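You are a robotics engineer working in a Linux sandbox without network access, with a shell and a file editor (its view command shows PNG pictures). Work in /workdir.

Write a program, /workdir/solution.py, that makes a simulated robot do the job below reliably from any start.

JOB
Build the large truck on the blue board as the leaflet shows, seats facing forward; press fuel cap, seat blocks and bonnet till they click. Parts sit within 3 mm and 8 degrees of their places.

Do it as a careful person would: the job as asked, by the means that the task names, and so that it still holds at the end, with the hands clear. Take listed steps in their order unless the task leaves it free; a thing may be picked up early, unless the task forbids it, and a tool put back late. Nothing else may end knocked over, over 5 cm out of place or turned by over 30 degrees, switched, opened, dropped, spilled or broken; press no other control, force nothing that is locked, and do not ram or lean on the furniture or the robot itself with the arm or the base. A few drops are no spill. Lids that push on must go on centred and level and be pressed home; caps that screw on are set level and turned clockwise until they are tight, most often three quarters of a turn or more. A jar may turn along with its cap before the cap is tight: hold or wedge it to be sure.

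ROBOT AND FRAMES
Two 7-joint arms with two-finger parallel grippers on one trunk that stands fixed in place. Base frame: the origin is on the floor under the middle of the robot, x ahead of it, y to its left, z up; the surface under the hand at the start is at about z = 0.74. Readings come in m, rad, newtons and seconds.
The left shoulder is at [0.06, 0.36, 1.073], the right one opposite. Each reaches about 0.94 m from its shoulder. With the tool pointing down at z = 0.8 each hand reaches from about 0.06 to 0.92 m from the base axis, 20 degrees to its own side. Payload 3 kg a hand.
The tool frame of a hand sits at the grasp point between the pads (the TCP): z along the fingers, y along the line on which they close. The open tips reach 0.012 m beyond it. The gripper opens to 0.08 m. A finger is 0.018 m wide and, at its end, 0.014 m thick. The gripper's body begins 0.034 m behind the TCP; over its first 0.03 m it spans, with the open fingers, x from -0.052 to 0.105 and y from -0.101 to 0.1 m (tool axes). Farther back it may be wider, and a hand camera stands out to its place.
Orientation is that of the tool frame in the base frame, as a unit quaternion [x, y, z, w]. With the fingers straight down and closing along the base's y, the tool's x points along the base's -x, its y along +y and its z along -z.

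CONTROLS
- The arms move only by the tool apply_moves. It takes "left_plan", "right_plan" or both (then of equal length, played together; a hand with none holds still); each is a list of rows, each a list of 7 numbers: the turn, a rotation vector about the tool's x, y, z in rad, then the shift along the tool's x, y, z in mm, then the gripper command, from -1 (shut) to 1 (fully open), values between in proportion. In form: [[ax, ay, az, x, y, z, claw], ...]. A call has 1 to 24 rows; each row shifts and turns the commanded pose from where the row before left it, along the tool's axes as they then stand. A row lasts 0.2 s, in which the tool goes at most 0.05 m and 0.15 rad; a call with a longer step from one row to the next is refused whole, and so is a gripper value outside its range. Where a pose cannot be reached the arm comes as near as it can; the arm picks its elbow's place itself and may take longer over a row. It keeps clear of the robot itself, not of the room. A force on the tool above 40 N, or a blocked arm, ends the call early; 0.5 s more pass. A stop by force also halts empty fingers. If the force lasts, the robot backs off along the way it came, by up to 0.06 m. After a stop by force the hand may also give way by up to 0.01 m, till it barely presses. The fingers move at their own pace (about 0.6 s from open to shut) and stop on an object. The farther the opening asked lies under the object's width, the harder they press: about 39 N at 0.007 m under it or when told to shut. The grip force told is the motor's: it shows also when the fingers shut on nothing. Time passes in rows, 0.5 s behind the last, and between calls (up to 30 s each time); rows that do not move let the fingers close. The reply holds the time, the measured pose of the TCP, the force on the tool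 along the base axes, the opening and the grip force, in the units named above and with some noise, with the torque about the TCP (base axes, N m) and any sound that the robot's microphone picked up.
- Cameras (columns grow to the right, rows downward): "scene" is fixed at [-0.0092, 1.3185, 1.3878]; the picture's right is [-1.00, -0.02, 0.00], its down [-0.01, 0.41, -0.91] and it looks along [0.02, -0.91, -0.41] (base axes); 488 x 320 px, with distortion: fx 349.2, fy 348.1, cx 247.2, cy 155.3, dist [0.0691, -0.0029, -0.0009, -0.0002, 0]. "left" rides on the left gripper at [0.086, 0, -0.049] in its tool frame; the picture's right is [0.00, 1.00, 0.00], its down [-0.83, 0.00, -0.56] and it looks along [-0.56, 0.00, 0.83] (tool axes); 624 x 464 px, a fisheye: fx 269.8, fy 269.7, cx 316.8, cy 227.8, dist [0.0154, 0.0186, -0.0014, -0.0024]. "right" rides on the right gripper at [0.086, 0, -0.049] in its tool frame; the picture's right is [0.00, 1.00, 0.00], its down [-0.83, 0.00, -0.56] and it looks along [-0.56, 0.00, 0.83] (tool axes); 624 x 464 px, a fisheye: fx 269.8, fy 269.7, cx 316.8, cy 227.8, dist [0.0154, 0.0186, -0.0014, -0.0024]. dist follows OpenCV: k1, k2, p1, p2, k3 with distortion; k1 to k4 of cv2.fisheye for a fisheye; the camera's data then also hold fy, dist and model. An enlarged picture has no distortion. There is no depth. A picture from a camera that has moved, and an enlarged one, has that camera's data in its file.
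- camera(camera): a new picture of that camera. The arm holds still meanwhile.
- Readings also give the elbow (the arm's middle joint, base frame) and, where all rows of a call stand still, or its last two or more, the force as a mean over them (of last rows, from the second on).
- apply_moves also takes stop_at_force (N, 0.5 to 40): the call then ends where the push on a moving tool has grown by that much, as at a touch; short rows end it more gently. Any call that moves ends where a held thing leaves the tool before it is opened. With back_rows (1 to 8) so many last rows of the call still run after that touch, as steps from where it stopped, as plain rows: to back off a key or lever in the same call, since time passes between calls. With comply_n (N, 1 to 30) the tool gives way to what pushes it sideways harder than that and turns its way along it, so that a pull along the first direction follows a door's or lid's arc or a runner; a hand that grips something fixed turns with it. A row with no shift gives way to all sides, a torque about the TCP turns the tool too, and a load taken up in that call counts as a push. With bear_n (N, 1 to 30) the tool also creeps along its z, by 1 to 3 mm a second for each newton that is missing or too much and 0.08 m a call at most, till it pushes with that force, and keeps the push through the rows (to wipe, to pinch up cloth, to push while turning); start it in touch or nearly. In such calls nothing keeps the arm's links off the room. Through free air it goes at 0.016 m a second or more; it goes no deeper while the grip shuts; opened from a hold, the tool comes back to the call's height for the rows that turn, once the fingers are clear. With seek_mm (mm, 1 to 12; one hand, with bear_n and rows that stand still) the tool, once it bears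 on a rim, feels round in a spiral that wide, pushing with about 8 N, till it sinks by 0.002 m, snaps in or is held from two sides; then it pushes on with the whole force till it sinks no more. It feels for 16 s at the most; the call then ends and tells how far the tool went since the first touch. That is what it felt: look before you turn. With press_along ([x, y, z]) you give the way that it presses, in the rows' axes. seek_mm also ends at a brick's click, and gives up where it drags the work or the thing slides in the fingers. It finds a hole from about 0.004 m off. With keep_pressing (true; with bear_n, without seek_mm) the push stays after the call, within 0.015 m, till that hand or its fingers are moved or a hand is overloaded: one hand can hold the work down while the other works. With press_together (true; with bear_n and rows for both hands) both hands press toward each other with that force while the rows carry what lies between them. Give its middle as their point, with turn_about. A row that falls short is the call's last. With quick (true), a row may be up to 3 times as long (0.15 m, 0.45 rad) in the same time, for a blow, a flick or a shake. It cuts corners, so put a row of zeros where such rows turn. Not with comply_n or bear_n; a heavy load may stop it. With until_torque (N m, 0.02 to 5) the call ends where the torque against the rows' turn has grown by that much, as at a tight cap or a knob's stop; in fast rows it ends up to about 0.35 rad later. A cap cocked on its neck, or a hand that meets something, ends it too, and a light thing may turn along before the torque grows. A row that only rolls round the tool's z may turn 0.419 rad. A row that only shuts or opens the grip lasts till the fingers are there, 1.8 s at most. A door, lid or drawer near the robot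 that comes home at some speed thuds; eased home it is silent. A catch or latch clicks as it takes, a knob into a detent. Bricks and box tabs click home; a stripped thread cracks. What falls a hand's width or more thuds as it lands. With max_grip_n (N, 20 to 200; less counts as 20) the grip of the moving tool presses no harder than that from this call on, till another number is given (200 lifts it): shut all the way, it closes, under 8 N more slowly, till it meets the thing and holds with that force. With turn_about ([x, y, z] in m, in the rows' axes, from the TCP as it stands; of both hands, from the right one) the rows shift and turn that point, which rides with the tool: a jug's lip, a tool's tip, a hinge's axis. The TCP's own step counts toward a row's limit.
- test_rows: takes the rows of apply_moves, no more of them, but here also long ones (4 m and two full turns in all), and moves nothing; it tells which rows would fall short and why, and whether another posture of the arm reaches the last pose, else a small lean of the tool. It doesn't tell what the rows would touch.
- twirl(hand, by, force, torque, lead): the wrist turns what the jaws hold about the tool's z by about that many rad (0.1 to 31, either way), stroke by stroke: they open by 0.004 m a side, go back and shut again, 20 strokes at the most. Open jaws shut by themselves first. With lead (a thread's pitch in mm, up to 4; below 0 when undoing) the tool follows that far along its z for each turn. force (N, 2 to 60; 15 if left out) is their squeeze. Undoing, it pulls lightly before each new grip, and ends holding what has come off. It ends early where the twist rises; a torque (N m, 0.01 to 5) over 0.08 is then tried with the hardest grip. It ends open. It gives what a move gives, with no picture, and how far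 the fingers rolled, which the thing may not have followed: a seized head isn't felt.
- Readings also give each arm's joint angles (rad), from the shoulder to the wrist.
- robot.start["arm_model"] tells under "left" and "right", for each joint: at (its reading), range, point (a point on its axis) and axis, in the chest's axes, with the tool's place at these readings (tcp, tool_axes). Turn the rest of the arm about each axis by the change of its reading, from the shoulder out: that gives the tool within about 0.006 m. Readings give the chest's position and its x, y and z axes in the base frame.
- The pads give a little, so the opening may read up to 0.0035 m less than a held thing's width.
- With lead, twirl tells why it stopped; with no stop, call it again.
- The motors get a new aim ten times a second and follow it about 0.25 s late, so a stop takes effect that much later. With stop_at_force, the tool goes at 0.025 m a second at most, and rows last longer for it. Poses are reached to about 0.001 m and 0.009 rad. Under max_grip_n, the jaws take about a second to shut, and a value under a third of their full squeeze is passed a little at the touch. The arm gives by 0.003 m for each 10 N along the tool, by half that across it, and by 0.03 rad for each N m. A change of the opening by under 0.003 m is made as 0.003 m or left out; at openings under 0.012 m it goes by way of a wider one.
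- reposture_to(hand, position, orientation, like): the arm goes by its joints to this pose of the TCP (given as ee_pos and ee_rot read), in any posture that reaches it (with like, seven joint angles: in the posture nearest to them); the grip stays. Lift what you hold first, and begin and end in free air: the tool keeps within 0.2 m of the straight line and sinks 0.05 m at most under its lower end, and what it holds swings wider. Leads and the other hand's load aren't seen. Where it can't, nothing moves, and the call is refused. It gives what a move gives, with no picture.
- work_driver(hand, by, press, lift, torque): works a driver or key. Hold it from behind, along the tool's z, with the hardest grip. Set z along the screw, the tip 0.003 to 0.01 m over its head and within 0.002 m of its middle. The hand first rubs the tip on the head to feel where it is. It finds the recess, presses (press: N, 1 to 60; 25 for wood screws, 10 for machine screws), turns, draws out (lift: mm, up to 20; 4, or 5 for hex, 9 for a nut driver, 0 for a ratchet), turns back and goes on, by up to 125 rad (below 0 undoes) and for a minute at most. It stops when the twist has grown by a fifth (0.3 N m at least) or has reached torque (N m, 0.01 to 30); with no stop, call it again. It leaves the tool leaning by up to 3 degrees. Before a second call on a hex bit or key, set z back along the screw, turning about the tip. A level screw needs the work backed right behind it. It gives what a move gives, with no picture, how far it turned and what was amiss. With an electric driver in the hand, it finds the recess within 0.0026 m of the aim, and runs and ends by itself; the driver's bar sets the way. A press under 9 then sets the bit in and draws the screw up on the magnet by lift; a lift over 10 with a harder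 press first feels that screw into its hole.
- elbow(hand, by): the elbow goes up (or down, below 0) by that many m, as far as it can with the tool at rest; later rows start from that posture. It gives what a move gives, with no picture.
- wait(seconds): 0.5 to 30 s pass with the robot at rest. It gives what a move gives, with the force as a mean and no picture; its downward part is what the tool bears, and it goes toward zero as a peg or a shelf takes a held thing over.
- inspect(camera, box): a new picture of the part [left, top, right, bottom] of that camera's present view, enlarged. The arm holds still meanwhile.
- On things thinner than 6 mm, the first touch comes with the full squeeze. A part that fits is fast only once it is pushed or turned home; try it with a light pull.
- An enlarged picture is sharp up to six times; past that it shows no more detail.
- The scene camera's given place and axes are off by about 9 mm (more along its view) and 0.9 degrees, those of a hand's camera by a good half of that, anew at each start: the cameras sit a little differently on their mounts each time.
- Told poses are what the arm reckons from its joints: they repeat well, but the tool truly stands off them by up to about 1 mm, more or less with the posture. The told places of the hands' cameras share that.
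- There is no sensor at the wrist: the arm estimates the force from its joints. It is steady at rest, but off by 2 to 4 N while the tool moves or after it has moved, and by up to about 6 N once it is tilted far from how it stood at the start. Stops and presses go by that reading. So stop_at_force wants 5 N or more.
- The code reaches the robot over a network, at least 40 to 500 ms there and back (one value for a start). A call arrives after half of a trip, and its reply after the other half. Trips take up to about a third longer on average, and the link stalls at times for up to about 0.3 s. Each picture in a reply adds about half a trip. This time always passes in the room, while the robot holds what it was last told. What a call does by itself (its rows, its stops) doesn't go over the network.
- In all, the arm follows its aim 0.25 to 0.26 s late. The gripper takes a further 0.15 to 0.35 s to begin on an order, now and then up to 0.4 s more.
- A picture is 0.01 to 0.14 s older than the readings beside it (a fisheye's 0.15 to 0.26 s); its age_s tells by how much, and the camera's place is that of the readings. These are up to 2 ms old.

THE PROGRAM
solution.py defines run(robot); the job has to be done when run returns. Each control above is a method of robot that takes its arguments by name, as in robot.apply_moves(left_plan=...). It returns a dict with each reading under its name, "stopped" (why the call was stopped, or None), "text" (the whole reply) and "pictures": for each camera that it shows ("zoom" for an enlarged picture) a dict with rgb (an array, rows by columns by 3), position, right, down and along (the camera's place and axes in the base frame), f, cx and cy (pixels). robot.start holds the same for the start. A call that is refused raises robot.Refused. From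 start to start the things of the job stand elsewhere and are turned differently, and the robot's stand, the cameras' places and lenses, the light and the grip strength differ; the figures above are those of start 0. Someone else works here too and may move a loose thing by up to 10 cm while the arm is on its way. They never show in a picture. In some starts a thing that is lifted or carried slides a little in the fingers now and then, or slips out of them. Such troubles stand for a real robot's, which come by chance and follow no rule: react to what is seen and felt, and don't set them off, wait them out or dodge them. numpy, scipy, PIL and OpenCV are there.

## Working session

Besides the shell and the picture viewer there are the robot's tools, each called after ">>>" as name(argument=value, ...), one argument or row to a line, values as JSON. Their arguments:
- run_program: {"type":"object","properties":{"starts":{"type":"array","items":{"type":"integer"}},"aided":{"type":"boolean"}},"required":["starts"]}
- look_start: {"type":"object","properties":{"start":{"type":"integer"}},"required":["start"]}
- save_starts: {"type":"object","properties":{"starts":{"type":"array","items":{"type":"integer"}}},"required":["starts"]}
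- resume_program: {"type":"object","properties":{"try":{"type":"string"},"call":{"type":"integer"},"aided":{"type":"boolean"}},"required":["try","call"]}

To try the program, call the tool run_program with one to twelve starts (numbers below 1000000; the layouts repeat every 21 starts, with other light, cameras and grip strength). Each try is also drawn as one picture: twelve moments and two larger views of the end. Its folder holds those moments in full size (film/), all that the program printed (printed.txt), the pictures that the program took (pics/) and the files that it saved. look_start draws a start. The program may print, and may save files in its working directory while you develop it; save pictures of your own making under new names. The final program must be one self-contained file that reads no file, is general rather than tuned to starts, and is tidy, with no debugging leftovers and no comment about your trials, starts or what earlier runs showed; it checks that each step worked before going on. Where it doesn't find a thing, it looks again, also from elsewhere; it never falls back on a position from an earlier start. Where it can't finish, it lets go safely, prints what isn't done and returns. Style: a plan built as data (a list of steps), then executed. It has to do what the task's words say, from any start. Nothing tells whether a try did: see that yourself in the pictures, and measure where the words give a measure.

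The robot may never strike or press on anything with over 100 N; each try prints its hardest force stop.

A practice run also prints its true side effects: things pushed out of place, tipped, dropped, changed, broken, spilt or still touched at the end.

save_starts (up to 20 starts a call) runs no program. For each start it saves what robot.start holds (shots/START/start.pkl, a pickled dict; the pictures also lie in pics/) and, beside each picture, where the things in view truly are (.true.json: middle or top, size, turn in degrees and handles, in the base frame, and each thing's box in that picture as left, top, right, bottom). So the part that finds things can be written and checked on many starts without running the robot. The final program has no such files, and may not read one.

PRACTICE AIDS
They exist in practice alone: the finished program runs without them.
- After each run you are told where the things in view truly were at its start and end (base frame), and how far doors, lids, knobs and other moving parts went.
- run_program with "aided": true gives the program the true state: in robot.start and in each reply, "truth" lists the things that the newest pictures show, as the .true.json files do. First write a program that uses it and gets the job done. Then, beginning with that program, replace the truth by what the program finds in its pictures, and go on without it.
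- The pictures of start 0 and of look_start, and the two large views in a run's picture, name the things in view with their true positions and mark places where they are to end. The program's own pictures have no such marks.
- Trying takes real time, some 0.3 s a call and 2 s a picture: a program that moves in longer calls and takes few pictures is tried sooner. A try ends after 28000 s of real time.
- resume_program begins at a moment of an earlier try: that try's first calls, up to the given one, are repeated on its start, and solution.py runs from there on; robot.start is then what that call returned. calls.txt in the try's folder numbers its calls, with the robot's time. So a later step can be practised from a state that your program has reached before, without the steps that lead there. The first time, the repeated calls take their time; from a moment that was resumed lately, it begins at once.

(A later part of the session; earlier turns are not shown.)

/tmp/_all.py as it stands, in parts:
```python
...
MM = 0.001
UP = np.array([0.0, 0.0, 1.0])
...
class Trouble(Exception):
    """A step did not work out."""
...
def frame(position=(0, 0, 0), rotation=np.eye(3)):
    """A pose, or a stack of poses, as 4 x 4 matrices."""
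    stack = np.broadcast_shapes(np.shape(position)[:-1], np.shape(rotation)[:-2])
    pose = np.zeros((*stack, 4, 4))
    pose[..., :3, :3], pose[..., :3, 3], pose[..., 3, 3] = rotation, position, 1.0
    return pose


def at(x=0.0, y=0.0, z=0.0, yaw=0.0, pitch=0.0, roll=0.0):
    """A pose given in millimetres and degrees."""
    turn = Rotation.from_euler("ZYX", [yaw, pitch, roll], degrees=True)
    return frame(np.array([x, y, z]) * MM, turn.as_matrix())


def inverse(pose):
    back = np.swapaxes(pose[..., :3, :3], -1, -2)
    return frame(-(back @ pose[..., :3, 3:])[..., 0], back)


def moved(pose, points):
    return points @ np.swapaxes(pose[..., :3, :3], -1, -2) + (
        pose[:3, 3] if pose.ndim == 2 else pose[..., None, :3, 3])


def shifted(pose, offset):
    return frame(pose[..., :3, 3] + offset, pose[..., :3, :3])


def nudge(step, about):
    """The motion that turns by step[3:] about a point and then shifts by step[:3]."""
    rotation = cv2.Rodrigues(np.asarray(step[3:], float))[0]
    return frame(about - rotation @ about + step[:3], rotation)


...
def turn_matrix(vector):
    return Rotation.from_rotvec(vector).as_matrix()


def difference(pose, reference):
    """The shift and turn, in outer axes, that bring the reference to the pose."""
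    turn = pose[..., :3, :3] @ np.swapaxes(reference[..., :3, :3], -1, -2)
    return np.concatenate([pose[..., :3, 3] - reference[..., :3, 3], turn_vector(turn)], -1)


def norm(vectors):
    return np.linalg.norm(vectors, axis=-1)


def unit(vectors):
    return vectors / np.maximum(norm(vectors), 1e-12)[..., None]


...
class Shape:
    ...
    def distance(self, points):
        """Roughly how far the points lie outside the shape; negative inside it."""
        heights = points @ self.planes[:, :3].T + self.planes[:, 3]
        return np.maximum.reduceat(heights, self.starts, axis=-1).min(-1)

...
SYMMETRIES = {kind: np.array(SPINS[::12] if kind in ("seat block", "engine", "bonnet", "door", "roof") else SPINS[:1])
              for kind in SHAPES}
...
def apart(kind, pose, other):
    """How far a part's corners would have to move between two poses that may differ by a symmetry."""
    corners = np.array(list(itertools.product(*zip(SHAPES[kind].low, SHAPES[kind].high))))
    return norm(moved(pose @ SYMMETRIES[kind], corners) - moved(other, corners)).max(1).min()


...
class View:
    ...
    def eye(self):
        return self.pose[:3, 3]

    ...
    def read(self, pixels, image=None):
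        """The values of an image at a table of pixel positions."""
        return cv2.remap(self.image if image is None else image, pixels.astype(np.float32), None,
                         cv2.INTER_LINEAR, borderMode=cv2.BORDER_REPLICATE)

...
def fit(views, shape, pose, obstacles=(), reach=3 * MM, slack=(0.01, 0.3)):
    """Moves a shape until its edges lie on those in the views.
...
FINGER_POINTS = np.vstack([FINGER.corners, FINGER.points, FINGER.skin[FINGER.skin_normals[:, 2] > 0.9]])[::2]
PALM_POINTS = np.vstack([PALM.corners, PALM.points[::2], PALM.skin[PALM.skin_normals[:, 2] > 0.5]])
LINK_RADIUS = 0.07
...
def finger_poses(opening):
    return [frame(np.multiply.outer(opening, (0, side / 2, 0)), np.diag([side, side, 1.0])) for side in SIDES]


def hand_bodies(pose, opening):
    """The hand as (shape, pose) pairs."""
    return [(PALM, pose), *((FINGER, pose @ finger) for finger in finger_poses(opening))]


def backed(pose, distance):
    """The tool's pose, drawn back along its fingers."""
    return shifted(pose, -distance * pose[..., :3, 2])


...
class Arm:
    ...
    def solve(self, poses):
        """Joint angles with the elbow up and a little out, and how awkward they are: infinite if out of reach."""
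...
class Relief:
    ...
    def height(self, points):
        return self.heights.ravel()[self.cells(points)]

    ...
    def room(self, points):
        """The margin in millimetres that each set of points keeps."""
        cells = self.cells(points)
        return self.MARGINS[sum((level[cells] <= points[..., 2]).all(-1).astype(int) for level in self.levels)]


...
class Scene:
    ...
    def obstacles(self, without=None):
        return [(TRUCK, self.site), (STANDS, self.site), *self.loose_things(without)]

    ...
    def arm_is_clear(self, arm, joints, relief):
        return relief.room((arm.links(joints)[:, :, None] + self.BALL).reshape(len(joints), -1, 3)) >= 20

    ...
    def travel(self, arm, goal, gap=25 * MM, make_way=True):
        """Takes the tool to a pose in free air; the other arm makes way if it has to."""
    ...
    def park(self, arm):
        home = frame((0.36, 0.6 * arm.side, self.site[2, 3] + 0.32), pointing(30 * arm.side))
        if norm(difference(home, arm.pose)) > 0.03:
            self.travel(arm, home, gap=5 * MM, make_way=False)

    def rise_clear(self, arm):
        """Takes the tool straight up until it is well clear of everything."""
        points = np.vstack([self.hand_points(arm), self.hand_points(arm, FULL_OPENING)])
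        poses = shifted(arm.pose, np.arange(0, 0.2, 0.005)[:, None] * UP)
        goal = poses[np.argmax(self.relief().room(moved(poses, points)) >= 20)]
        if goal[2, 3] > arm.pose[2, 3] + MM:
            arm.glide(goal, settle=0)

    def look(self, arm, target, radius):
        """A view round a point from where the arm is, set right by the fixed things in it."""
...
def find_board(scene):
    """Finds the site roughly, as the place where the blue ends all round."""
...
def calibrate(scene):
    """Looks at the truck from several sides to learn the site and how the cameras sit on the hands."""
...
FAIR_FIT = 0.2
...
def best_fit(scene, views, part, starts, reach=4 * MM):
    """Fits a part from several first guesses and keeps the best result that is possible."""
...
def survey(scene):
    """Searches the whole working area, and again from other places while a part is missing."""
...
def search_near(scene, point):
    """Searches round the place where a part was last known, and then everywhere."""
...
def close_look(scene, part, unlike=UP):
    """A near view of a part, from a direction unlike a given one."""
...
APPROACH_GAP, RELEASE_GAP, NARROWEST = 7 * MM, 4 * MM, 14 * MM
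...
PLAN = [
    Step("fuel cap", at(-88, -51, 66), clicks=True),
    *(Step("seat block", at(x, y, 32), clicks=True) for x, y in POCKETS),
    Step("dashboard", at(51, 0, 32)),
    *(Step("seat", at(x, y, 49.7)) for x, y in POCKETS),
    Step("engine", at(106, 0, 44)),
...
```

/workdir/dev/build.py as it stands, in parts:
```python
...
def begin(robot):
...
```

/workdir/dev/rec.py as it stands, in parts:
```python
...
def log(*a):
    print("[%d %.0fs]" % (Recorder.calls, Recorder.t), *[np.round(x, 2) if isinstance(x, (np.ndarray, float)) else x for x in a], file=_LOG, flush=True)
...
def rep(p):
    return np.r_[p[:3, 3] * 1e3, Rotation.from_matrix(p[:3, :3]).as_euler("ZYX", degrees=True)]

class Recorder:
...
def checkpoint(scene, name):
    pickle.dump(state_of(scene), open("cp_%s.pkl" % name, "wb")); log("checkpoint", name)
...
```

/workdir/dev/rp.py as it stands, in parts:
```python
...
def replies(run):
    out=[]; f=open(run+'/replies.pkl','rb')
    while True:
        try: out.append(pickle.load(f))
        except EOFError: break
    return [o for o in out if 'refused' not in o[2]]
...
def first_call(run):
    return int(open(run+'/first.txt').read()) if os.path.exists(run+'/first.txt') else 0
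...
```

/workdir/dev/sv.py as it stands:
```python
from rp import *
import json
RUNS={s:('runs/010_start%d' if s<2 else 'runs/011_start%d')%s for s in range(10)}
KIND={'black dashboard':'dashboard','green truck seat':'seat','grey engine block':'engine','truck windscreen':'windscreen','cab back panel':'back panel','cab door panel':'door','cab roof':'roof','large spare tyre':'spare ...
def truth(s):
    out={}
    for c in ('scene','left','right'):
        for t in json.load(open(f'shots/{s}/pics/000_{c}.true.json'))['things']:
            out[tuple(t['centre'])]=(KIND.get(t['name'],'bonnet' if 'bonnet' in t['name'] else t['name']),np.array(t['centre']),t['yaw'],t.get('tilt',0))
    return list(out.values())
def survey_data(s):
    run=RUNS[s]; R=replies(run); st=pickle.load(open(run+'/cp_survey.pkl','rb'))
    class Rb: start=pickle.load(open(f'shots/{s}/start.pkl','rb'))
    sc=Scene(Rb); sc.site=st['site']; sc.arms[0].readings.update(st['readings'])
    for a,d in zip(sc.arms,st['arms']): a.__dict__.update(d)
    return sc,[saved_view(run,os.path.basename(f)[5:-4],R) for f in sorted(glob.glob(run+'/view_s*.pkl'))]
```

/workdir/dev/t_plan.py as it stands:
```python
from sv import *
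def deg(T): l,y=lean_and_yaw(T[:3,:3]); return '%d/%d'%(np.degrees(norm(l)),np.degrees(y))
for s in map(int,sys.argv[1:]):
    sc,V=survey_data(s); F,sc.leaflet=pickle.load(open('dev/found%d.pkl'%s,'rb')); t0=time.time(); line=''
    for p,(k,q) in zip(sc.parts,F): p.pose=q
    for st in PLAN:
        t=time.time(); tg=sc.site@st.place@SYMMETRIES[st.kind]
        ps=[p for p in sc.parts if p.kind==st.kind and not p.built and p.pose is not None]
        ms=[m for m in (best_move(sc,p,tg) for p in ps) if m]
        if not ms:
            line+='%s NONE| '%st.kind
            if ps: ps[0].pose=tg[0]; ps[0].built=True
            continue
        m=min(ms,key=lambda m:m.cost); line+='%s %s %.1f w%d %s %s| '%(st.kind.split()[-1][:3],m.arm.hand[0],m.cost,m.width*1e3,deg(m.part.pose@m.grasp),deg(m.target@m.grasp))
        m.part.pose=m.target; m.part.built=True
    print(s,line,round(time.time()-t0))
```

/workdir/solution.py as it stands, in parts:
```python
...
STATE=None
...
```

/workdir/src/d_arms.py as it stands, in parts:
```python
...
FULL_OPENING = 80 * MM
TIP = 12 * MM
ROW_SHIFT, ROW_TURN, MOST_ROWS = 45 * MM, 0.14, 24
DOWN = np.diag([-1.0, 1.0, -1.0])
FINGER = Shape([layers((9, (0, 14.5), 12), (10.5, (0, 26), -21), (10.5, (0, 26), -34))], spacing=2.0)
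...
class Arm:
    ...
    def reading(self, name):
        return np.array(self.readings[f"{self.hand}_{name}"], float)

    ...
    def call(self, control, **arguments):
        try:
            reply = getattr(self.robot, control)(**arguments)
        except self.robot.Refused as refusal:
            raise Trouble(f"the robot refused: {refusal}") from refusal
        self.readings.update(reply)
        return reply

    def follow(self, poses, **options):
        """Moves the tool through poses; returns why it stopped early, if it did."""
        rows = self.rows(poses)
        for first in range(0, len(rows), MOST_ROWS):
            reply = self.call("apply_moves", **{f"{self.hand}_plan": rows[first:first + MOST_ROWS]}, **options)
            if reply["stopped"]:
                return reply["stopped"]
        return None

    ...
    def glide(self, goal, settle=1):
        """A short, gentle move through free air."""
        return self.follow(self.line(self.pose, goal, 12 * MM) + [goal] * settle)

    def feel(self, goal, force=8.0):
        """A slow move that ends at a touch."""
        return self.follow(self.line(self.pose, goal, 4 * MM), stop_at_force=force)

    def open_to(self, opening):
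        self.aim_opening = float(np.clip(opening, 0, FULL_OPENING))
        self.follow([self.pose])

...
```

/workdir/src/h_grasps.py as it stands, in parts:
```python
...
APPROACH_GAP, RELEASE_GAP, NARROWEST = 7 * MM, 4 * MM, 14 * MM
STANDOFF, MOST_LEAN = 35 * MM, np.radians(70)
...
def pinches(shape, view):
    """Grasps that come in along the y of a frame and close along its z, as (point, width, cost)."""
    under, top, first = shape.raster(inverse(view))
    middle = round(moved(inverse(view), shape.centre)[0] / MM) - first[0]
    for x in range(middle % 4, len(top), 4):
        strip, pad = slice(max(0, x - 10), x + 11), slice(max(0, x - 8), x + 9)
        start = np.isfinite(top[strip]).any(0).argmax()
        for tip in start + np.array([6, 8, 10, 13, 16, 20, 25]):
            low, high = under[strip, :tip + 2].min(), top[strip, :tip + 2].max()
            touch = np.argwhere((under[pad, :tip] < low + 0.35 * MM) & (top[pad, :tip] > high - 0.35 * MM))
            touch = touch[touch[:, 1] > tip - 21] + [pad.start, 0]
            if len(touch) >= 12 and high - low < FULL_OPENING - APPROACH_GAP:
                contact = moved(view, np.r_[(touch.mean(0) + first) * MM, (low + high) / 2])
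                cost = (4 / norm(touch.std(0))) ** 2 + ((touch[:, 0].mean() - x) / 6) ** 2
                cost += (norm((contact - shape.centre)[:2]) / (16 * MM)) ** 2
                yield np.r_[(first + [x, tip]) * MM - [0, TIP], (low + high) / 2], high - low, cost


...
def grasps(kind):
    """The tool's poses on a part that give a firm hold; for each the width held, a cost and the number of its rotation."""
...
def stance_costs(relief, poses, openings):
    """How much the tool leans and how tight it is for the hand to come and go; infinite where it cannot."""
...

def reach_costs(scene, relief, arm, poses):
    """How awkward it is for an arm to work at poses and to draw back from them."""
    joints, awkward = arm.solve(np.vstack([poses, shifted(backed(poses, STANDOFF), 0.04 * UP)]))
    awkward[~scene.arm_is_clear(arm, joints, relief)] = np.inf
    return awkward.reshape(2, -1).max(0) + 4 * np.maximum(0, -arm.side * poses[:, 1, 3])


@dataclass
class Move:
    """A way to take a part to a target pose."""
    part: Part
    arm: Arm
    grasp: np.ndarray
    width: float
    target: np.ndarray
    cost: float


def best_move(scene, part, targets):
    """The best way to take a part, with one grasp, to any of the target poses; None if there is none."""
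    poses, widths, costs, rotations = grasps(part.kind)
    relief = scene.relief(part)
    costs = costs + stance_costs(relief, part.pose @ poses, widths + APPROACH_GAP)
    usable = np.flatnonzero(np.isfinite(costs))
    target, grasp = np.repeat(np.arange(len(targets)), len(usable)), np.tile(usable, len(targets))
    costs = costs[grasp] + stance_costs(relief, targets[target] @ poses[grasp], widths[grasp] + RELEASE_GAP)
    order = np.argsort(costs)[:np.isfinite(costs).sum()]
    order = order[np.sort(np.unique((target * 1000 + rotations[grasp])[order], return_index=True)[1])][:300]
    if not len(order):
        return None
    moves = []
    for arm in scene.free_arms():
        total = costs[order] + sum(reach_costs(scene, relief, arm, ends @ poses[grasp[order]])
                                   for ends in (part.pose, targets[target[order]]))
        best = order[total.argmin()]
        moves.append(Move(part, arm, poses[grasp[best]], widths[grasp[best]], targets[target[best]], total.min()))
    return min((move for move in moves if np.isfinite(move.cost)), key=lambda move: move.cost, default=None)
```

```bash
cd /workdir && python3 - <<'E'
s=open('src/h_grasps.py').read()
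s=s.replace("np.array([6, 8, 10, 13, 16, 20, 25])","np.array([4, 6, 8, 10, 13, 16, 20, 25])")
s=s.replace("under[strip, :tip + 2].min(), top[strip, :tip + 2].max()","under[strip, :tip + 1].min(), top[strip, :tip + 1].max()")
s=s.replace("""                cost = (4 / norm(touch.std(0))) ** 2 + ((touch[:, 0].mean() - x) / 6) ** 2
""","""                cost = (4 / norm(touch.std(0))) ** 2 + ((touch[:, 0].mean() - x) / 6) ** 2 + (5 / (tip - touch[:, 1].min())) ** 2
""")
i=s.index('def reach_costs')
s=s[:i]+'''def reach_costs(scene, relief, arm, poses):
    """How awkward it is for an arm to work at poses and to draw back from them."""
    joints, awkward = arm.solve(np.vstack([poses, shifted(backed(poses, STANDOFF), 0.04 * UP)]))
    awkward[~scene.arm_is_clear(arm, joints, relief)] = np.inf
    return awkward.reshape(2, -1).max(0) + 4 * np.maximum(0, -arm.side * poses[:, 1, 3])


def cheapest(costs, count, groups=None, each=1):
    """The numbers of the lowest finite costs, best first, with only so many from each group."""
    order = np.argsort(costs)[:np.isfinite(costs).sum()]
    if groups is not None:
        by_group = np.argsort(groups[order], kind="stable")
        members = groups[order][by_group]
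        order = order[np.sort(by_group[np.arange(len(order)) - np.searchsorted(members, members) < each])]
    return order[:count]


@dataclass
class Grip:
    """An arm's hold on a part: the tool's pose in the part's frame, and the width between the fingers."""
    arm: Arm
    grasp: np.ndarray
    width: float


@dataclass
class Move:
    """A way to take a part to a target pose: in one grip, or in two with a pose where it changes hands."""
    part: Part
    target: np.ndarray
    cost: float
    grips: list
    meeting: np.ndarray = None


def direct_moves(scene, relief, part, pick_costs, targets):
    poses, widths, _, rotations = grasps(part.kind)
    usable = np.flatnonzero(np.isfinite(pick_costs))
    target, grasp = np.repeat(np.arange(len(targets)), len(usable)), np.tile(usable, len(targets))
    costs = pick_costs[grasp] + stance_costs(relief, targets[target] @ poses[grasp], widths[grasp] + RELEASE_GAP)
    order = cheapest(costs, 300, 1000 * target + rotations[grasp])
    for arm in scene.arms if len(order) else ():
        total = costs[order] + sum(reach_costs(scene, relief, arm, ends @ poses[grasp[order]])
                                   for ends in (part.pose, targets[target[order]]))
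        best = order[total.argmin()]
        yield Move(part, targets[target[best]], total.min(), [Grip(arm, poses[grasp[best]], widths[grasp[best]])])


def share_part(grip, poses, widths):
    """Which of some grasps leave room for a hand that has the part already, as one comes and the other goes."""
    fits = poses[:, :3, 2] @ grip.grasp[:3, 2] < 0.55
    fingers = np.hstack([moved(finger, FINGER_POINTS[::3]) for finger in finger_poses(widths + APPROACH_GAP / 2)])
    palms = np.broadcast_to(PALM_POINTS[::2], (len(poses), *PALM_POINTS[::2].shape))
    for going, coming in ((0, 0), (0, 0.02), (0.02, 0), (0, 0.05), (0.05, 0)):
        for points, margin in ((fingers, 3 * MM), (palms, 8 * MM)):
            for shape, pose in hand_bodies(backed(grip.grasp, going), grip.width + APPROACH_GAP / 2)[::-1]:
                fits[fits] = shape.distance(moved(inverse(pose) @ backed(poses[fits], coming), points[fits])).min(1) > margin
    return fits


def meeting_pose(scene, relief, part, grips):
    """The best pose in the air for a part to change hands at, and its cost."""
    first, second = (grip.grasp[:3, 2] for grip in sorted(grips, key=lambda grip: grip.arm.side))
    level = Rotation.align_vectors([(0, 1, 0), -UP], [unit(first - second), unit(first + second + 1e-6)], [100, 1])[0]
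    rotations = np.array([at(yaw=yaw, pitch=pitch)[:3, :3] for yaw in (-40, -20, 0, 20, 40)
                          for pitch in range(-90, 91, 30)]) @ level.as_matrix()
    centres = moved(scene.site, np.array([(x, y, z) for x, y in ((0, -110), (230, -30), (-200, -30), (0, 60)) for z in (150, 200)]) * MM)
    meetings = frame(centres[:, None] - rotations @ part.shape.centre, rotations).reshape(-1, 4, 4)
    costs = 8 * (meetings[:, 2, 3] - scene.site[2, 3]) + 2 * (relief.height(meetings[:, :3, 3]) > scene.site[2, 3] + 0.025)
    links = []
    for grip in grips:
        poses = meetings @ grip.grasp
        costs += np.where(relief.room(moved(poses, PALM_POINTS[::3])) < 20, np.inf, (1 + poses[:, 2, 2]) ** 2)
        joints, awkward = grip.arm.solve(poses)
        costs += np.where(scene.arm_is_clear(grip.arm, joints, relief), awkward, np.inf)
        links.append(grip.arm.links(joints))
    costs[norm(links[0][:, :, None] - links[1][:, None]).min((1, 2)) < 2 * LINK_RADIUS + 0.05] = np.inf
    return meetings[costs.argmin()], costs.min()


def passing_moves(scene, relief, part, pick_costs, target):
    poses, widths, costs, rotations = grasps(part.kind)
    place_costs = costs + stance_costs(relief, target @ poses, widths + RELEASE_GAP)
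    picks, places = cheapest(pick_costs, 150, rotations, 8), cheapest(place_costs, 200, rotations, 8)
    for giver in scene.arms if len(picks) and len(places) else ():
        giving = pick_costs[picks] + reach_costs(scene, relief, giver, part.pose @ poses[picks])
        taking = place_costs[places] + reach_costs(scene, relief, giver.other, target @ poses[places])
        pairs = giving[:, None] + taking
        for row in cheapest(giving, len(picks)):
            open_pairs = pairs[row] < np.partition(np.r_[pairs[giving < giving[row]].ravel(), np.full(61, np.inf)], 60)[60]
            grip = Grip(giver, poses[picks[row]], widths[picks[row]])
            open_pairs[open_pairs] = share_part(grip, poses[places[open_pairs]], widths[places[open_pairs]])
            pairs[row, ~open_pairs] = np.inf
        for pair in cheapest(pairs.ravel(), 4, (1000 * rotations[picks, None] + rotations[places]).ravel()):
            chosen = picks[pair // len(places)], places[pair % len(places)]
            grips = [Grip(arm, poses[k], widths[k]) for arm, k in zip((giver, giver.other), chosen)]
            meeting, cost = meeting_pose(scene, relief, part, grips)
            yield Move(part, target, pairs.ravel()[pair] + cost, grips, meeting)


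def best_move(scene, part, targets):
    """The best way to take a part to any of the target poses; None if there is none."""
    poses, widths, costs, _ = grasps(part.kind)
    relief = scene.relief(part)
    pick_costs = costs + stance_costs(relief, part.pose @ poses, widths + APPROACH_GAP)
    moves = list(direct_moves(scene, relief, part, pick_costs, targets))
    if all(move.cost > 10 for move in moves):
        moves += passing_moves(scene, relief, part, pick_costs, targets[0])
    return min((move for move in moves if np.isfinite(move.cost)), key=lambda move: move.cost, default=None)
'''
open('src/h_grasps.py','w').write(s)
s=open('dev/t_plan.py').read()
s=s.replace("""line+='%s %s %.1f w%d %s %s| '%(st.kind.split()[-1][:3],m.arm.hand[0],m.cost,m.width*1e3,deg(m.part.pose@m.grasp),deg(m.target@m.grasp))""",
"""a,b=m.grips[0],m.grips[-1]
        if m.cost>4: line+='%s %s%.1f w%.0f %s %s %s| '%(st.kind.split()[-1][:3],a.arm.hand[0],m.cost,a.width*1e3,deg(m.part.pose@a.grasp),'' if a is b else '>%s %s w%.0f>'%(deg(m.meeting@a.grasp),deg(m.meeting@b.grasp),b.width*1e3),deg(m.target@b.grasp))""")
open('dev/t_plan.py','w').write(s)
E
export OMP_NUM_THREADS=1 OPENBLAS_NUM_THREADS=1; (python3 dev/t_plan.py 1 3 > /tmp/o1 2>&1 &  python3 dev/t_plan.py 5 7 > /tmp/o2 2>&1; wait); cat /tmp/o1 /tmp/o2
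```

```text
1 blo l4.5 w28 11/-1  15/0| das r5.2 w16 0/58  0/179| sea l4.8 w32 16/10 >52/-77 52/-102 w32> 15/89| sea r5.0 w8 22/75 >52/-12 52/-62 w32> 0/-90| sea r5.1 w8 0/-108 >52/167 52/-77 w32> 0/-90| sea r5.2 w32 1/153 >52/57 52/-7 w7> 0/0| eng r8.0 w32 0/-20  0/89| tyr r8.3 w53 0/177  0/-90|  64
3 cap r4.4 w17 1/147  0/-119| sea r6.7 w8 1/-157 >52/147 52/-97 w32> 0/-89| sea r6.9 w8 2/-97 >52/-32 52/-97 w32> 0/-89| sea r8.5 w32 11/104  45/-89| engine NONE| tyr r8.5 w53 10/152  0/-89|  28
5 cap r4.9 w17 14/-9  15/0| blo r4.8 w30 13/1  15/-90| sea r5.6 w32 28/-10 >64/-127 64/177 w7> 0/179| sea r6.7 w8 15/29 >52/-172 52/-42 w32> 0/-90| sea r9.5 w32 30/-154  45/-90| eng r6.4 w32 0/152  0/89| tyr r8.0 w53 30/-46  29/89|  62
7 cap l5.7 w17 0/-3  0/149| blo l4.2 w30 15/-124  15/-90| blo r5.0 w28 14/126  15/179| blo r5.2 w30 14/0  15/-90| dashboard NONE| sea l5.0 w32 15/-111 >52/-57 52/7 w7> 0/179| sea l5.8 w8 30/-170 >48/13 48/29 w7> 15/179| sea l6.5 w32 41/-164  15/89| sea r13.8 w32 27/75 >52/97 52/-57 w32> 29/-90| eng r5.7 w32 9/96  0/89| tyr r8.0 w53 29/-4  29/89|  37
```

```bash
cd /workdir && python3 - <<'E'
s=open('src/d_arms.py').read()
s=s.replace('''    def open_to(self, opening):''','''    def seek(self, force):
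        """Feels round for a hole under the tool and pushes down into it."""
        return self.follow([self.pose] * 2, bear_n=force, seek_mm=3, press_along=(-self.pose[2, :3]).tolist())

    def ease_off(self):
        """Backs away from a push until the tool bears next to nothing."""
        for _ in range(3):
            push = self.reading("force")
            if norm(push) < 6:
                return
            self.follow([shifted(self.pose, GIVE * push)] * 2)

    def open_to(self, opening):''')
s=s.replace("TIP = 12 * MM\n","TIP = 12 * MM\nGIVE = 0.25 * MM\n")
s=s.replace('''        self.readings.update(reply)
        return reply
''','''        self.readings.update(reply)
        if reply["stopped"] or "sound" in reply["text"] or "seek_mm" in arguments: log("  reply", self.hand, self.reading("force"), [l for l in reply["text"].splitlines() if not l.startswith(("left_", "right_", "chest", "head", "t:")) and "joints allow" not in l])  #dev
        return reply
''')
open('src/d_arms.py','w').write(s)
E
cat > src/i_skills.py <<'E'


# ---------------------------------------------------------------- taking a part

LOAD_SPREAD = np.array([1.0 * MM, 0.3 * MM, 1.0 * MM, 0.01, 0.04, 0.01])


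def refit(scene, part, views):
    """Brings a lying part's pose up to date; it counts as lost if the newest view does not show it."""
    last = part.centre
    result = best_fit(scene, views[-1:], part, [part.pose])
    log("refit", part.kind, result.score, result.pose is not None and difference(result.pose, part.pose) * 1e3)  #dev
    if result.score < FAIR_FIT:
        part.pose = None
        search_near(scene, last)
        raise Trouble(f"the {part.kind} was not where it had been")
    if len(views) > 1:
        result = fit(views, part.shape, part.pose, scene.obstacles(part), 2.5 * MM, slack=(0.004, 0.2))
        log("  joint", result.score, difference(result.pose, part.pose) * 1e3, rep(inverse(scene.site) @ result.pose))  #dev
    part.pose = result.pose


def measure(scene, part):
    """Looks at a lying part from two sides and returns the views."""
    views = [close_look(scene, part)]
    refit(scene, part, views)
    views.append(close_look(scene, part, unit(views[0].eye - part.centre)))
    refit(scene, part, views)
    return views


def look_at_load(scene, arm):
    """A view of what a hand holds and of what lies round it."""
    return scene.look(arm, moved(arm.pose @ arm.hold, arm.load.shape.centre), 0.045 + 0.5 * arm.load.shape.radius)


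def fit_load(scene, arm, views):
    """Learns from views how the part sits in the fingers."""
    part, axes = arm.load, np.kron(np.eye(2), arm.pose[:3, :3])
    result = fit(views, part.shape, arm.pose @ arm.hold, scene.obstacles(part), 2.5 * MM, axes / LOAD_SPREAD ** 2 @ axes.T)
    log("load", part.kind, result.score, result.count, difference(inverse(arm.pose) @ result.pose, arm.hold) * 1e3, "sd", np.sqrt(np.diag(axes.T @ np.linalg.inv(result.information) @ axes)) * 1e3)  #dev
    arm.hold = inverse(arm.pose) @ result.pose


def close_on(grip, part, pose):
    """Goes in from the stand-off and shuts the fingers on a part at a pose."""
    arm, goal = grip.arm, pose @ grip.grasp
    arm.glide(backed(goal, STANDOFF), settle=0)
    arm.feel(goal, force=10)
    if norm(difference(goal, arm.pose)[:3]) < 2.5 * MM:
        slip = difference(inverse(goal) @ arm.pose, np.eye(4)) * [1, 0, 1, 0, 1, 0]
        arm.open_to(0)
        log("closed", arm.opening * 1e3, grip.width * 1e3, slip * 1e3, arm.reading("force"))  #dev
        if -4.5 * MM < arm.opening - grip.width < 2 * MM and arm.opening > MM:
            arm.load, arm.hold, part.pose = part, inverse(grip.grasp @ nudge(slip, np.zeros(3))), None
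            return
        arm.open_to(max(NARROWEST, grip.width + APPROACH_GAP))
    arm.glide(backed(arm.pose, STANDOFF))
    raise Trouble(f"the {arm.hand} hand did not get hold of the {part.kind}")


def let_go(scene, arm, width):
    """Opens the fingers a little and draws them back."""
    arm.open_to(max(NARROWEST, width + RELEASE_GAP))
    arm.load = arm.hold = None
    arm.glide(backed(arm.pose, STANDOFF))


def pick_up(scene, grip, part, views):
    arm = grip.arm
    scene.rise_clear(arm)
    arm.open_to(max(NARROWEST, grip.width + APPROACH_GAP))
    scene.travel(arm, backed(part.pose @ grip.grasp, STANDOFF))
    refit(scene, part, [*views, scene.look(arm, part.centre, 0.06 + 0.5 * part.shape.radius)])
    close_on(grip, part, part.pose)
    scene.rise_clear(arm)


def pass_over(scene, move):
    """Hands the part from the first grip to the second."""
    (giver, taker), part = move.grips, move.part
    scene.rise_clear(taker.arm)
    taker.arm.open_to(max(NARROWEST, taker.width + APPROACH_GAP))
    scene.travel(giver.arm, move.meeting @ giver.grasp)
    fit_load(scene, giver.arm, [look_at_load(scene, giver.arm)])
    pose = giver.arm.pose @ giver.arm.hold
    scene.travel(taker.arm, backed(pose @ taker.grasp, 0.1), gap=10 * MM)
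    taker.arm.glide(backed(pose @ taker.grasp, STANDOFF))
    view = scene.look(taker.arm, moved(pose, part.shape.centre), 0.045 + 0.5 * part.shape.radius)
    result = fit([view], part.shape, pose, [], 4 * MM, slack=(0.0015, 0.02))
    log("pass", result.score, result.count, difference(result.pose, pose) * 1e3)  #dev
    close_on(taker, part, result.pose)
    let_go(scene, giver.arm, giver.width)
    giver.arm.glide(backed(giver.arm.pose, 0.06), settle=0)
    scene.park(giver.arm)


# ---------------------------------------------------------------- fitting a part

def hover_pose(scene, part, target):
    """The pose straight over the target at which a part is just clear of everything."""
    poses = shifted(target, np.arange(0, 0.1, MM)[:, None] * UP)
    points = np.vstack([part.shape.hull_points, part.shape.skin])
    return poses[np.argmax(scene.relief().room(moved(poses, points)) >= 4)]


def line_up(scene, arm, hover):
    """Brings the held part to a pose by sight."""
    scene.travel(arm, hover @ inverse(arm.hold))
    for _ in range(3):
        fit_load(scene, arm, [look_at_load(scene, arm)])
        miss = apart(arm.load.kind, arm.pose @ arm.hold, hover)
        log("line up", miss * 1e3, difference(arm.pose @ arm.hold, hover) * 1e3)  #dev
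        arm.glide(hover @ inverse(arm.hold))
        if miss < 1.5 * MM:
            return


def lower_in(scene, arm, target, clicks):
    def height():
        log("height", difference(arm.pose @ arm.hold, target) * 1e3, arm.reading("force"))  #dev
        return (arm.pose @ arm.hold)[2, 3] - target[2, 3]

    arm.feel(shifted(target, -6 * MM * UP) @ inverse(arm.hold), force=8)
    if height() > 2 * MM:
        arm.seek(15)
        height()
        arm.ease_off()
        height()
    if clicks:
        arm.feel(shifted(arm.pose, -0.015 * UP), force=30)
        height()
        arm.ease_off()
        height()


def build_in(scene, step, part):
    views = measure(scene, part)
    move = best_move(scene, part, scene.site @ step.place @ SYMMETRIES[step.kind])
    if move is None:
        raise Trouble(f"there is no way to grasp the {part.kind}")
    log("move", move.cost, [(g.arm.hand, round(g.width * 1e3), rep(g.grasp).round()) for g in move.grips])  #dev
    pick_up(scene, move.grips[0], part, views)
    if move.meeting is not None:
        pass_over(scene, move)
    arm = move.grips[-1].arm
    line_up(scene, arm, hover_pose(scene, part, move.target))
    lower_in(scene, arm, move.target, step.clicks)
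    part.pose = arm.pose @ arm.hold
    let_go(scene, arm, move.grips[-1].width)
    view = scene.look(arm, part.centre, 0.045 + 0.5 * part.shape.radius)
    result = fit([view], part.shape, part.pose, scene.obstacles(part), 3 * MM, slack=(0.002, 0.05))
    log("CHECK", part.kind, result.score, result.count, difference(result.pose, move.target) * 1e3)  #dev
    part.pose, part.built = move.target, True
    scene.rise_clear(arm)
E
cat > dev/main_exp.py <<'E'
def run(robot):
    scene = begin(robot)
    if not STATE:
        scene.site = find_board(scene); calibrate(scene); checkpoint(scene, "cal")
        survey(scene); checkpoint(scene, "s0")
    for k, step in enumerate(PLAN):
        if k < sum(p.built for p in scene.parts): continue
        log("=== STEP", k, step.kind)
        try:
            part = [p for p in scene.parts if p.kind == step.kind and not p.built][0]
            build_in(scene, step, part)
        except Exception as e:
            print(k, step.kind, repr(e)); log(traceback.format_exc()); break
        checkpoint(scene, "s%d" % (k + 1))
        if k >= 6: break
    print(Recorder.t, time.time() - _T0, time.process_time())
E
python3 dev/build.py dev/main_exp.py
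```

```text
1812 lines
```

>>> run_program(
  starts=[1],
)

```text
start 1: the program ran to its end; ended at 210 s after 84 calls; force stops 0; side effects: none; picture: runs/012_start1/film.png
truly, at the start (base frame, m): black dashboard middle [0.435, 0.29, 0.772], turned 149.0 degrees; green truck seat middle [0.239, 0.246, 0.755], turned 161.0 degrees; green truck seat middle [0.618, 0.166, 0.755], turned -174.0 degrees; green truck seat middle [0.234, 0.193, 0.755], turned 167.0 degrees; green truck seat middle [0.411, -0.135, 0.765], turned -12.0 degrees; grey engine block middle [0.588, -0.098, 0.754], turned -20.0 degrees; truck windscreen middle [0.355, 0.446, 0.774], turned -90.0 degrees; cab back panel middle [0.355, 0.359, 0.774], turned -90.0 degrees; cab door panel middle [0.55, 0.42, 0.781], turned -90.0 degrees; cab door panel middle [0.55, 0.31, 0.781], turned -90.0 degrees; cab door panel middle [0.485, 0.42, 0.781], turned -90.0 degrees; cab door panel middle [0.485, 0.31, 0.781], turned -90.0 degrees; cab roof middle [0.333, -0.298, 0.756], turned -22.0 degrees; large spare tyre middle [0.485, -0.332, 0.755], turned -173.0 degrees; red fuel cap middle [0.267, 0.028, 0.752], turned -163.0 degrees; slotted seat block middle [0.583, 0.082, 0.754], turned 88.0 degrees
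truly, at the end (base frame, m): black dashboard middle [0.435, 0.29, 0.772], turned 149.0 degrees; green truck seat middle [0.239, 0.246, 0.755], turned 161.0 degrees; green truck seat middle [0.618, 0.166, 0.755], turned -174.0 degrees; green truck seat middle [0.234, 0.193, 0.755], turned 167.0 degrees; green truck seat middle [0.411, -0.135, 0.765], turned -12.0 degrees; grey engine block middle [0.588, -0.098, 0.754], turned -20.0 degrees; truck windscreen middle [0.355, 0.446, 0.774], turned -90.0 degrees; cab back panel middle [0.355, 0.359, 0.774], turned -90.0 degrees; cab door panel middle [0.55, 0.42, 0.781], turned -90.0 degrees; cab door panel middle [0.55, 0.31, 0.781], turned -90.0 degrees; cab door panel middle [0.485, 0.42, 0.781], turned -90.0 degrees; cab door panel middle [0.485, 0.31, 0.781], turned -90.0 degrees; cab roof middle [0.333, -0.298, 0.756], turned -22.0 degrees; large spare tyre middle [0.485, -0.332, 0.755], turned -173.0 degrees; red fuel cap middle [0.414, 0.153, 0.818], turned 44.0 degrees; slotted seat block middle [0.583, 0.082, 0.754], turned 88.0 degrees
1 seat block Trouble('the right arm fell short')
209.8 224.85247135162354 80.748609284
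```

```bash
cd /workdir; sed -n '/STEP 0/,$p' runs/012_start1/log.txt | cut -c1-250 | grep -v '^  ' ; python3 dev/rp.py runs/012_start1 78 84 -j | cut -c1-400
```

```text
[51 108s] === STEP 0 fuel cap
[53 143s] look right 0.59 [-0.73  0.31  0.36  0.11  0.79 -0.11]
[53 143s] refit fuel cap 0.47 [ -0.1   -0.2   -0.51   2.63 -13.52  -8.2 ]
[55 148s] look right 0.56 [-0.21 -0.5  -0.22 -0.45  0.59 -0.29]
[55 148s] refit fuel cap 0.45 [-0.22 -0.04  0.46  0.02 -2.93  3.84]
[55 148s]   joint 0.47 [-0.01  0.05 -0.02  0.15 -1.78  2.35] [  37.06 -197.95    0.31   73.32   -0.06    0.09]
[55 148s] move 3.64 [('right', 17, array([ -0.,   0.,  16.,  90.,   0., 180.]))]
[59 164s] look right 0.62 [-1.71 -0.19  0.22  0.13  0.71 -0.22]
[59 164s] refit fuel cap 0.44 [  0.24   0.26   0.02   2.88 -10.2   11.07]
[59 164s]   joint 0.46 [ 0.08  0.04 -0.1  -0.33 -4.37 18.58] [  37.02 -197.87    0.21   74.39   -0.31    0.15]
[62 169s] closed 16.1 16.82 [ 0.32  0.   -0.08  0.    3.75 -0.  ] [0.3 0.1 1.6]
[66 177s] look right 0.55 [-0.29 -0.16 -0.21 -1.29  0.84 -0.66]
[66 177s] load fuel cap 0.41 46 [-0.37  0.15 -0.56  1.1   5.6  -0.  ] sd [ 0.79  0.23  0.55  9.81 29.78 10.  ]
[66 177s] line up 1.84 [ 1.4   1.    0.05 -5.59 -1.07  7.41]
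[68 179s] look right 0.56 [-0.43 -0.16 -0.21 -1.34  0.75 -0.64]
[68 179s] load fuel cap 0.49 46 [-0.01  0.07  0.04  0.55 -2.46 -0.  ] sd [ 0.78  0.22  0.55  9.75 29.03 10.  ]
[68 179s] line up 1.01 [-0.31  0.9   0.01 -3.13 -1.06 -1.36]
[70 182s]   reply right [-1.5 -0.9  1.8] ["stopped in row 5 (right hand): the force on the tool changed by as much as was asked; the commanded pose now lies on the row's line, as far along as the tool got"]
[70 182s] height [ 0.39 -0.2   1.62  4.06 -1.54 -1.36] [-1.5 -0.9  1.8]
[71 183s] height [ 0.26  0.09 -1.08 10.4  -6.42  0.22] [-6.9 -7.9 28. ]
[74 186s] height [ 0.13 -0.26 -0.98  7.23 -3.98  0.22] [1.2 1.6 3.6]
[77 189s] look right 0.5 [-0.12 -0.51 -0.14 -1.9   1.75 -0.64]
[77 189s] CHECK fuel cap 0.44 72 [ 0.    0.22  0.17  1.69 -5.39  0.29]
[77 189s] checkpoint s1
[77 189s] === STEP 1 seat block
[79 192s] look right 0.43 [-0.24 -0.31 -0.49 -0.12  0.4   0.71]
[79 192s] refit seat block 0.65 [-0.2   0.73 -0.63  6.63 19.96  6.5 ]
[81 198s] look right 0.43 [-1.36 -0.11 -0.52  0.53  0.87 -0.26]
[81 198s] refit seat block 0.59 [ -0.06  -0.84   0.28 -12.16   8.87  -1.68]
[81 198s]   joint 0.6 [ 0.06 -0.66  0.52 -6.37  4.33 -1.86] [-17.14 118.14   0.14  -1.42   0.17  -0.11]
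[81 198s] move 8.77 [('left', 30, array([   3.,    0.,   28., -180.,   15., -180.]))]
[84 210s] Traceback (most recent call last):
<run_path>.Trouble: the right arm fell short

78 apply_m r t192.0 n7 p[583.3  69.8 836.6] lean15.2 yaw89.9 F[-1. -1.  2.] o20.8 q[ 0.21  0.72  0.48  1.83 -0.17  0.52 -0.86]  right joints allow a turn about the tool's z of:[3.491, -3.316]
79 inspect r
80 apply_m r t197.6 n21 p[565.1  73.8 859.7] lean14.9 yaw-150.1 F[-0.  0.  2.] o20.8 q[ 0.14  0.93  0.76  1.44 -0.56  1.28 -2.67]  right joints allow a turn about the tool's z of:[5.236, -1.047]
81 inspect r
82 apply_m l t200.7 n1 p[ 358.4  598.5 1068.9] lean0.2 yaw29.9 F[ 1. -0. -1.] o36.7 q[-0.98 -0.53  0.29  2.58  0.16  1.08 -0.29]  left joints allow a turn about the tool's z of:[4.363, -3.142]
83 apply_m r t207.2 n24 p[ 415.2 -431.9 1016.1] lean3.8 yaw30.3 F[-1. -1.  2.] o20.8 q[-0.64 -0.53  0.46  2.69  0.21  1.   -0.9 ]  right joints allow a turn about the tool's z of:[3.665, -3.84]
84 apply_m r t209.8 n10 p[ 364.7 -600.2 1067.9] lean0.2 yaw-29.8 F[ 1. -1.  1.] o20.8 q[-1.04 -0.52  0.35  2.57  0.19  1.08 -0.3 ]  right joints allow a turn about the tool's z of:[3.142, -4.363]
```

```bash
cd /workdir && export OMP_NUM_THREADS=1 OPENBLAS_NUM_THREADS=1 && cat > dev/drift.py <<'E'
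from rp import *
R=replies(sys.argv[1]); off=first_call(sys.argv[1]); a,b=int(sys.argv[2]),int(sys.argv[3]); last={}
def T(r,h): return frame(r[h+'_ee_pos'],Rotation.from_quat(r[h+'_ee_rot']).as_matrix())
for i,(n,kw,r) in enumerate(R):
    for h in('left','right'):
        if h+'_plan' in kw and n=='apply_moves' and a<=i+off<=b:
            P=last[h]
            for row in kw[h+'_plan']: P=P@frame(np.array(row[3:6])*MM,turn_matrix(row[:3]))
            print(i+off,h[0],len(kw[h+'_plan']),difference(T(r,h),P)*1e3,'S' if r['stopped'] else '',[k for k in r if 'reach' in k or 'slow' in k])
        if h+'_ee_pos' in r: last[h]=T(r,h)
E
python3 dev/drift.py runs/012_start1 50 84; python3 dev/rp.py runs/012_start1 70 73 -t | grep -v apply | cut -c1-420
```

```text
50 r 8 [-0.13  0.58  1.31 -2.27  4.81 -3.47]  []
52 r 23 [-0.66 -0.63 -0.21 -0.63 -1.72  5.13]  []
54 r 16 [0.05 0.01 0.56 0.84 3.52 1.65]  []
56 r 1 [0.1 0.  0.  0.  0.  0. ]  []
57 r 24 [-0.38 -0.21  1.1   3.74 -6.46  1.44]  []
58 r 3 [ 0.21  0.11  0.05  0.54  0.59 -5.59]  []
60 r 1 [-0.39  0.47 -0.02 -4.83 -1.41  0.11]  []
61 r 9 [0.68 0.14 0.08 3.96 0.24 0.14]  []
62 r 1 [-1.  -0.2 -0.2  0.   0.   0. ]  []
63 r 3 [ 0.22 -0.   -0.1  -0.    0.    0.  ]  []
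64 r 24 [ 0.02  1.12 -1.09  0.94  1.32  6.25]  []
65 r 3 [ 0.31 -0.52  0.92 -0.    0.    1.59]  []
67 r 2 [-0.11  0.99  0.06 -5.59 -1.07 -1.38]  []
69 r 2 [-0.03 -0.16  0.01  4.18  8.46  0.22]  []
70 r 5 [ 0.36 -0.28  7.61  4.06 -1.54 -1.36] S []
71 r 4 [-0.21  0.18 12.3   6.34 -4.88  1.58]  []
72 r 2 [ 1.73  1.89 -7.    3.17 -2.44 -0.  ]  []
73 r 2 [-0.57 -1.02 -2.88 -0.35  2.82 -2.79]  []
74 r 2 [-0.7  -0.92 -1.65 -5.98  2.06  2.8 ]  []
75 r 1 [-1.2  -0.8  -1.1  -8.41 -1.1  -0.02]  []
76 r 4 [0.15 0.07 0.2  0.   0.   0.  ]  []
78 r 7 [ 0.17 -0.62  0.06  1.68  0.53 -2.23]  []
80 r 21 [-0.41  0.29 -0.63  1.8  -1.39 -0.75]  []
82 l 1 [0. 0. 0. 0. 0. 0.]  []
83 r 24 [ 2.91 -0.47  1.93 -1.75  1.45  5.35]  []
84 r 10 [-0.54  0.29 -0.02 -1.59  0.45 -2.06]  []
   right joints allow a turn about the tool's z of: [3.491, -3.316] | stopped in row 5 (right hand): the force on the tool changed by as much as was asked; the commanded pose now lies on the row's line, as far along as the tool got
   right joints allow a turn about the tool's z of: [3.491, -3.316] | heard: snap
   right joints allow a turn about the tool's z of: [3.491, -3.316]
   right joints allow a turn about the tool's z of: [3.491, -3.316]
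```

```bash
cd /workdir && export OMP_NUM_THREADS=1 OPENBLAS_NUM_THREADS=1 && cat > dev/drift.py <<'E'
from rp import *
R=replies(sys.argv[1]); off=first_call(sys.argv[1]); a,b=int(sys.argv[2]),int(sys.argv[3])
def T(r,h): return frame(r[h+'_ee_pos'],Rotation.from_quat(r[h+'_ee_rot']).as_matrix())
aim={h:T(R[0][2],h) for h in('left','right')}; show=None
for i,(n,kw,r) in enumerate(R):
    for h in('left','right'):
        if h+'_plan' in kw and n=='apply_moves':
            for row in kw[h+'_plan']: aim[h]=aim[h]@frame(np.array(row[3:6])*MM,turn_matrix(row[:3]))
            if r['stopped']: aim[h][2,3]=T(r,h)[2,3]
            if a<=i+off<=b: print(i+off,h[0],len(kw[h+'_plan']),(difference(T(r,h),aim[h])*1e3).round(1),'S' if r['stopped'] else '',*[k[:20] for k in r if 'reach' in k or 'slow' in k])
E
python3 dev/drift.py runs/012_start1 0 84 | paste - - | tr -s ' '
```

```text
1 l 5 [ 0.1 0.3 0. -0.3 1.1 -2. ] 	2 r 8 [-0.1 -0.4 -0.1 2. 3.1 -0.3] 
5 r 10 [ 0.1 -0.3 -0. 1.5 1.1 -2.5] 	6 l 9 [-0.3 0. 0.3 -0.3 4. -0.1] 
8 l 13 [ 0.5 0.1 -0.6 -1.3 3.7 5.9] 	10 l 15 [ 0.1 -0. 0.1 -0.2 1.2 -0.6] 
12 l 14 [-0.1 -0.1 0.6 -2.3 -0.2 0.3] 	14 l 24 [-0.3 -0.4 1. -1.6 0.5 2.9] 
15 l 5 [-1. 0.2 -0.1 0.2 -1.6 2.5] 	16 r 18 [-0.3 0.1 -0.4 -3.7 -1. -0.9] 
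18 r 13 [-0.5 0. 0.3 2.4 3. 2.6] 	20 r 15 [-0.6 0.1 0.5 -1.3 -1.1 -2.4] 
22 r 14 [-0.3 -0. 0.6 2.9 -0.8 -3.1] 	24 l 6 [-0.4 -1. 0.3 -0.2 0.9 2.7] 
26 l 8 [-0.4 0. -0.5 0.2 2.6 6.4] 	28 l 6 [-0.8 0. -0.3 -1.1 0.5 1.3] 
30 l 8 [ 0.1 -0.7 0.4 -2.8 1.9 2.4] 	32 r 24 [-0.3 -0.8 -0.6 3.9 -0.4 0.3] 
33 r 5 [ 0.1 -0.7 -0.7 3.5 1.1 2.9] 	35 l 8 [ 0.4 -1.2 0.9 -3.1 -1.2 3.4] 
37 l 8 [ 0.4 -0.1 0.3 0.6 0. 2.9] 	39 l 6 [ 0.8 0. 0.2 -2.2 2. 3.9] 
41 l 8 [ 1.2 -0.5 -0.2 -4.7 3.7 2.2] 	43 l 16 [-0.9 -0.9 -0.6 -2.8 2.6 1.6] 
44 r 12 [-0.3 0.2 -0.1 2.8 -2.2 0.9] 	46 r 8 [-0.3 -0.1 -0.2 1.9 -1.4 0.3] 
48 r 6 [ 0.3 -0. -0.4 1.4 -2.5 1.4] 	50 r 8 [ 0.1 0.2 0.3 -0.9 2.4 -2.1] 
52 r 23 [-0. -0.3 -0. -1.5 0.6 3.1] 	54 r 16 [-0.1 -0.4 0.5 -0.6 4.2 4.7] 
56 r 1 [ 0. -0.4 0.5 -0.6 4.2 4.7] 	57 r 24 [-0.3 -0.5 1.6 3.1 -2.3 6.1] 
58 r 3 [-0.1 -0.4 1.6 3.6 -1.7 0.6] 	60 r 1 [-0.5 0.1 1.6 -1.2 -3.1 0.7] 
61 r 9 [ 0.3 0.2 1.7 2.7 -2.9 0.8] 	62 r 1 [-0.7 -0. 1.5 2.7 -2.9 0.8] 
63 r 3 [-0.6 -0.1 1.4 2.7 -2.9 0.8] 	64 r 24 [-0.8 0.9 1. 3.7 -1.6 7.1] 
65 r 3 [-0.5 0.5 2. 3.7 -1.6 8.6] 	67 r 2 [-0.6 1.5 2. -1.9 -2.6 7.3] 
69 r 2 [-0.6 1.3 2. 2.3 5.8 7.5] 	70 r 5 [-0.4 1.1 0. 6.4 4.3 6.1] S
71 r 4 [-0.6 1.4 12.3 12.7 -0.6 7.8] 	72 r 2 [ 1.1 3.2 5.3 15.8 -3.1 7.8] 
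73 r 2 [ 0.5 2.1 2.4 15.5 -0.3 5. ] 	74 r 2 [-0.2 1.1 0.8 9.5 1.8 7.7] 
75 r 1 [-1.4 0.3 -0.3 1.1 0.8 7.7] 	76 r 4 [-1.2 0.4 -0.1 1.1 0.8 7.7] 
78 r 7 [-0.4 1.1 -0.3 2.8 1.3 5.5] 	80 r 21 [-0.8 1.2 -0.9 4.6 -0.1 4.8] 
82 l 1 [-0.9 -0.8 -0.6 -2.8 2.6 1.6] 	83 r 24 [ 3.4 -0.6 -1.9 4.5 1.8 7.9] 
84 r 10 [ 4.3 -1. -2.6 2.9 2.2 5.9] 	
```

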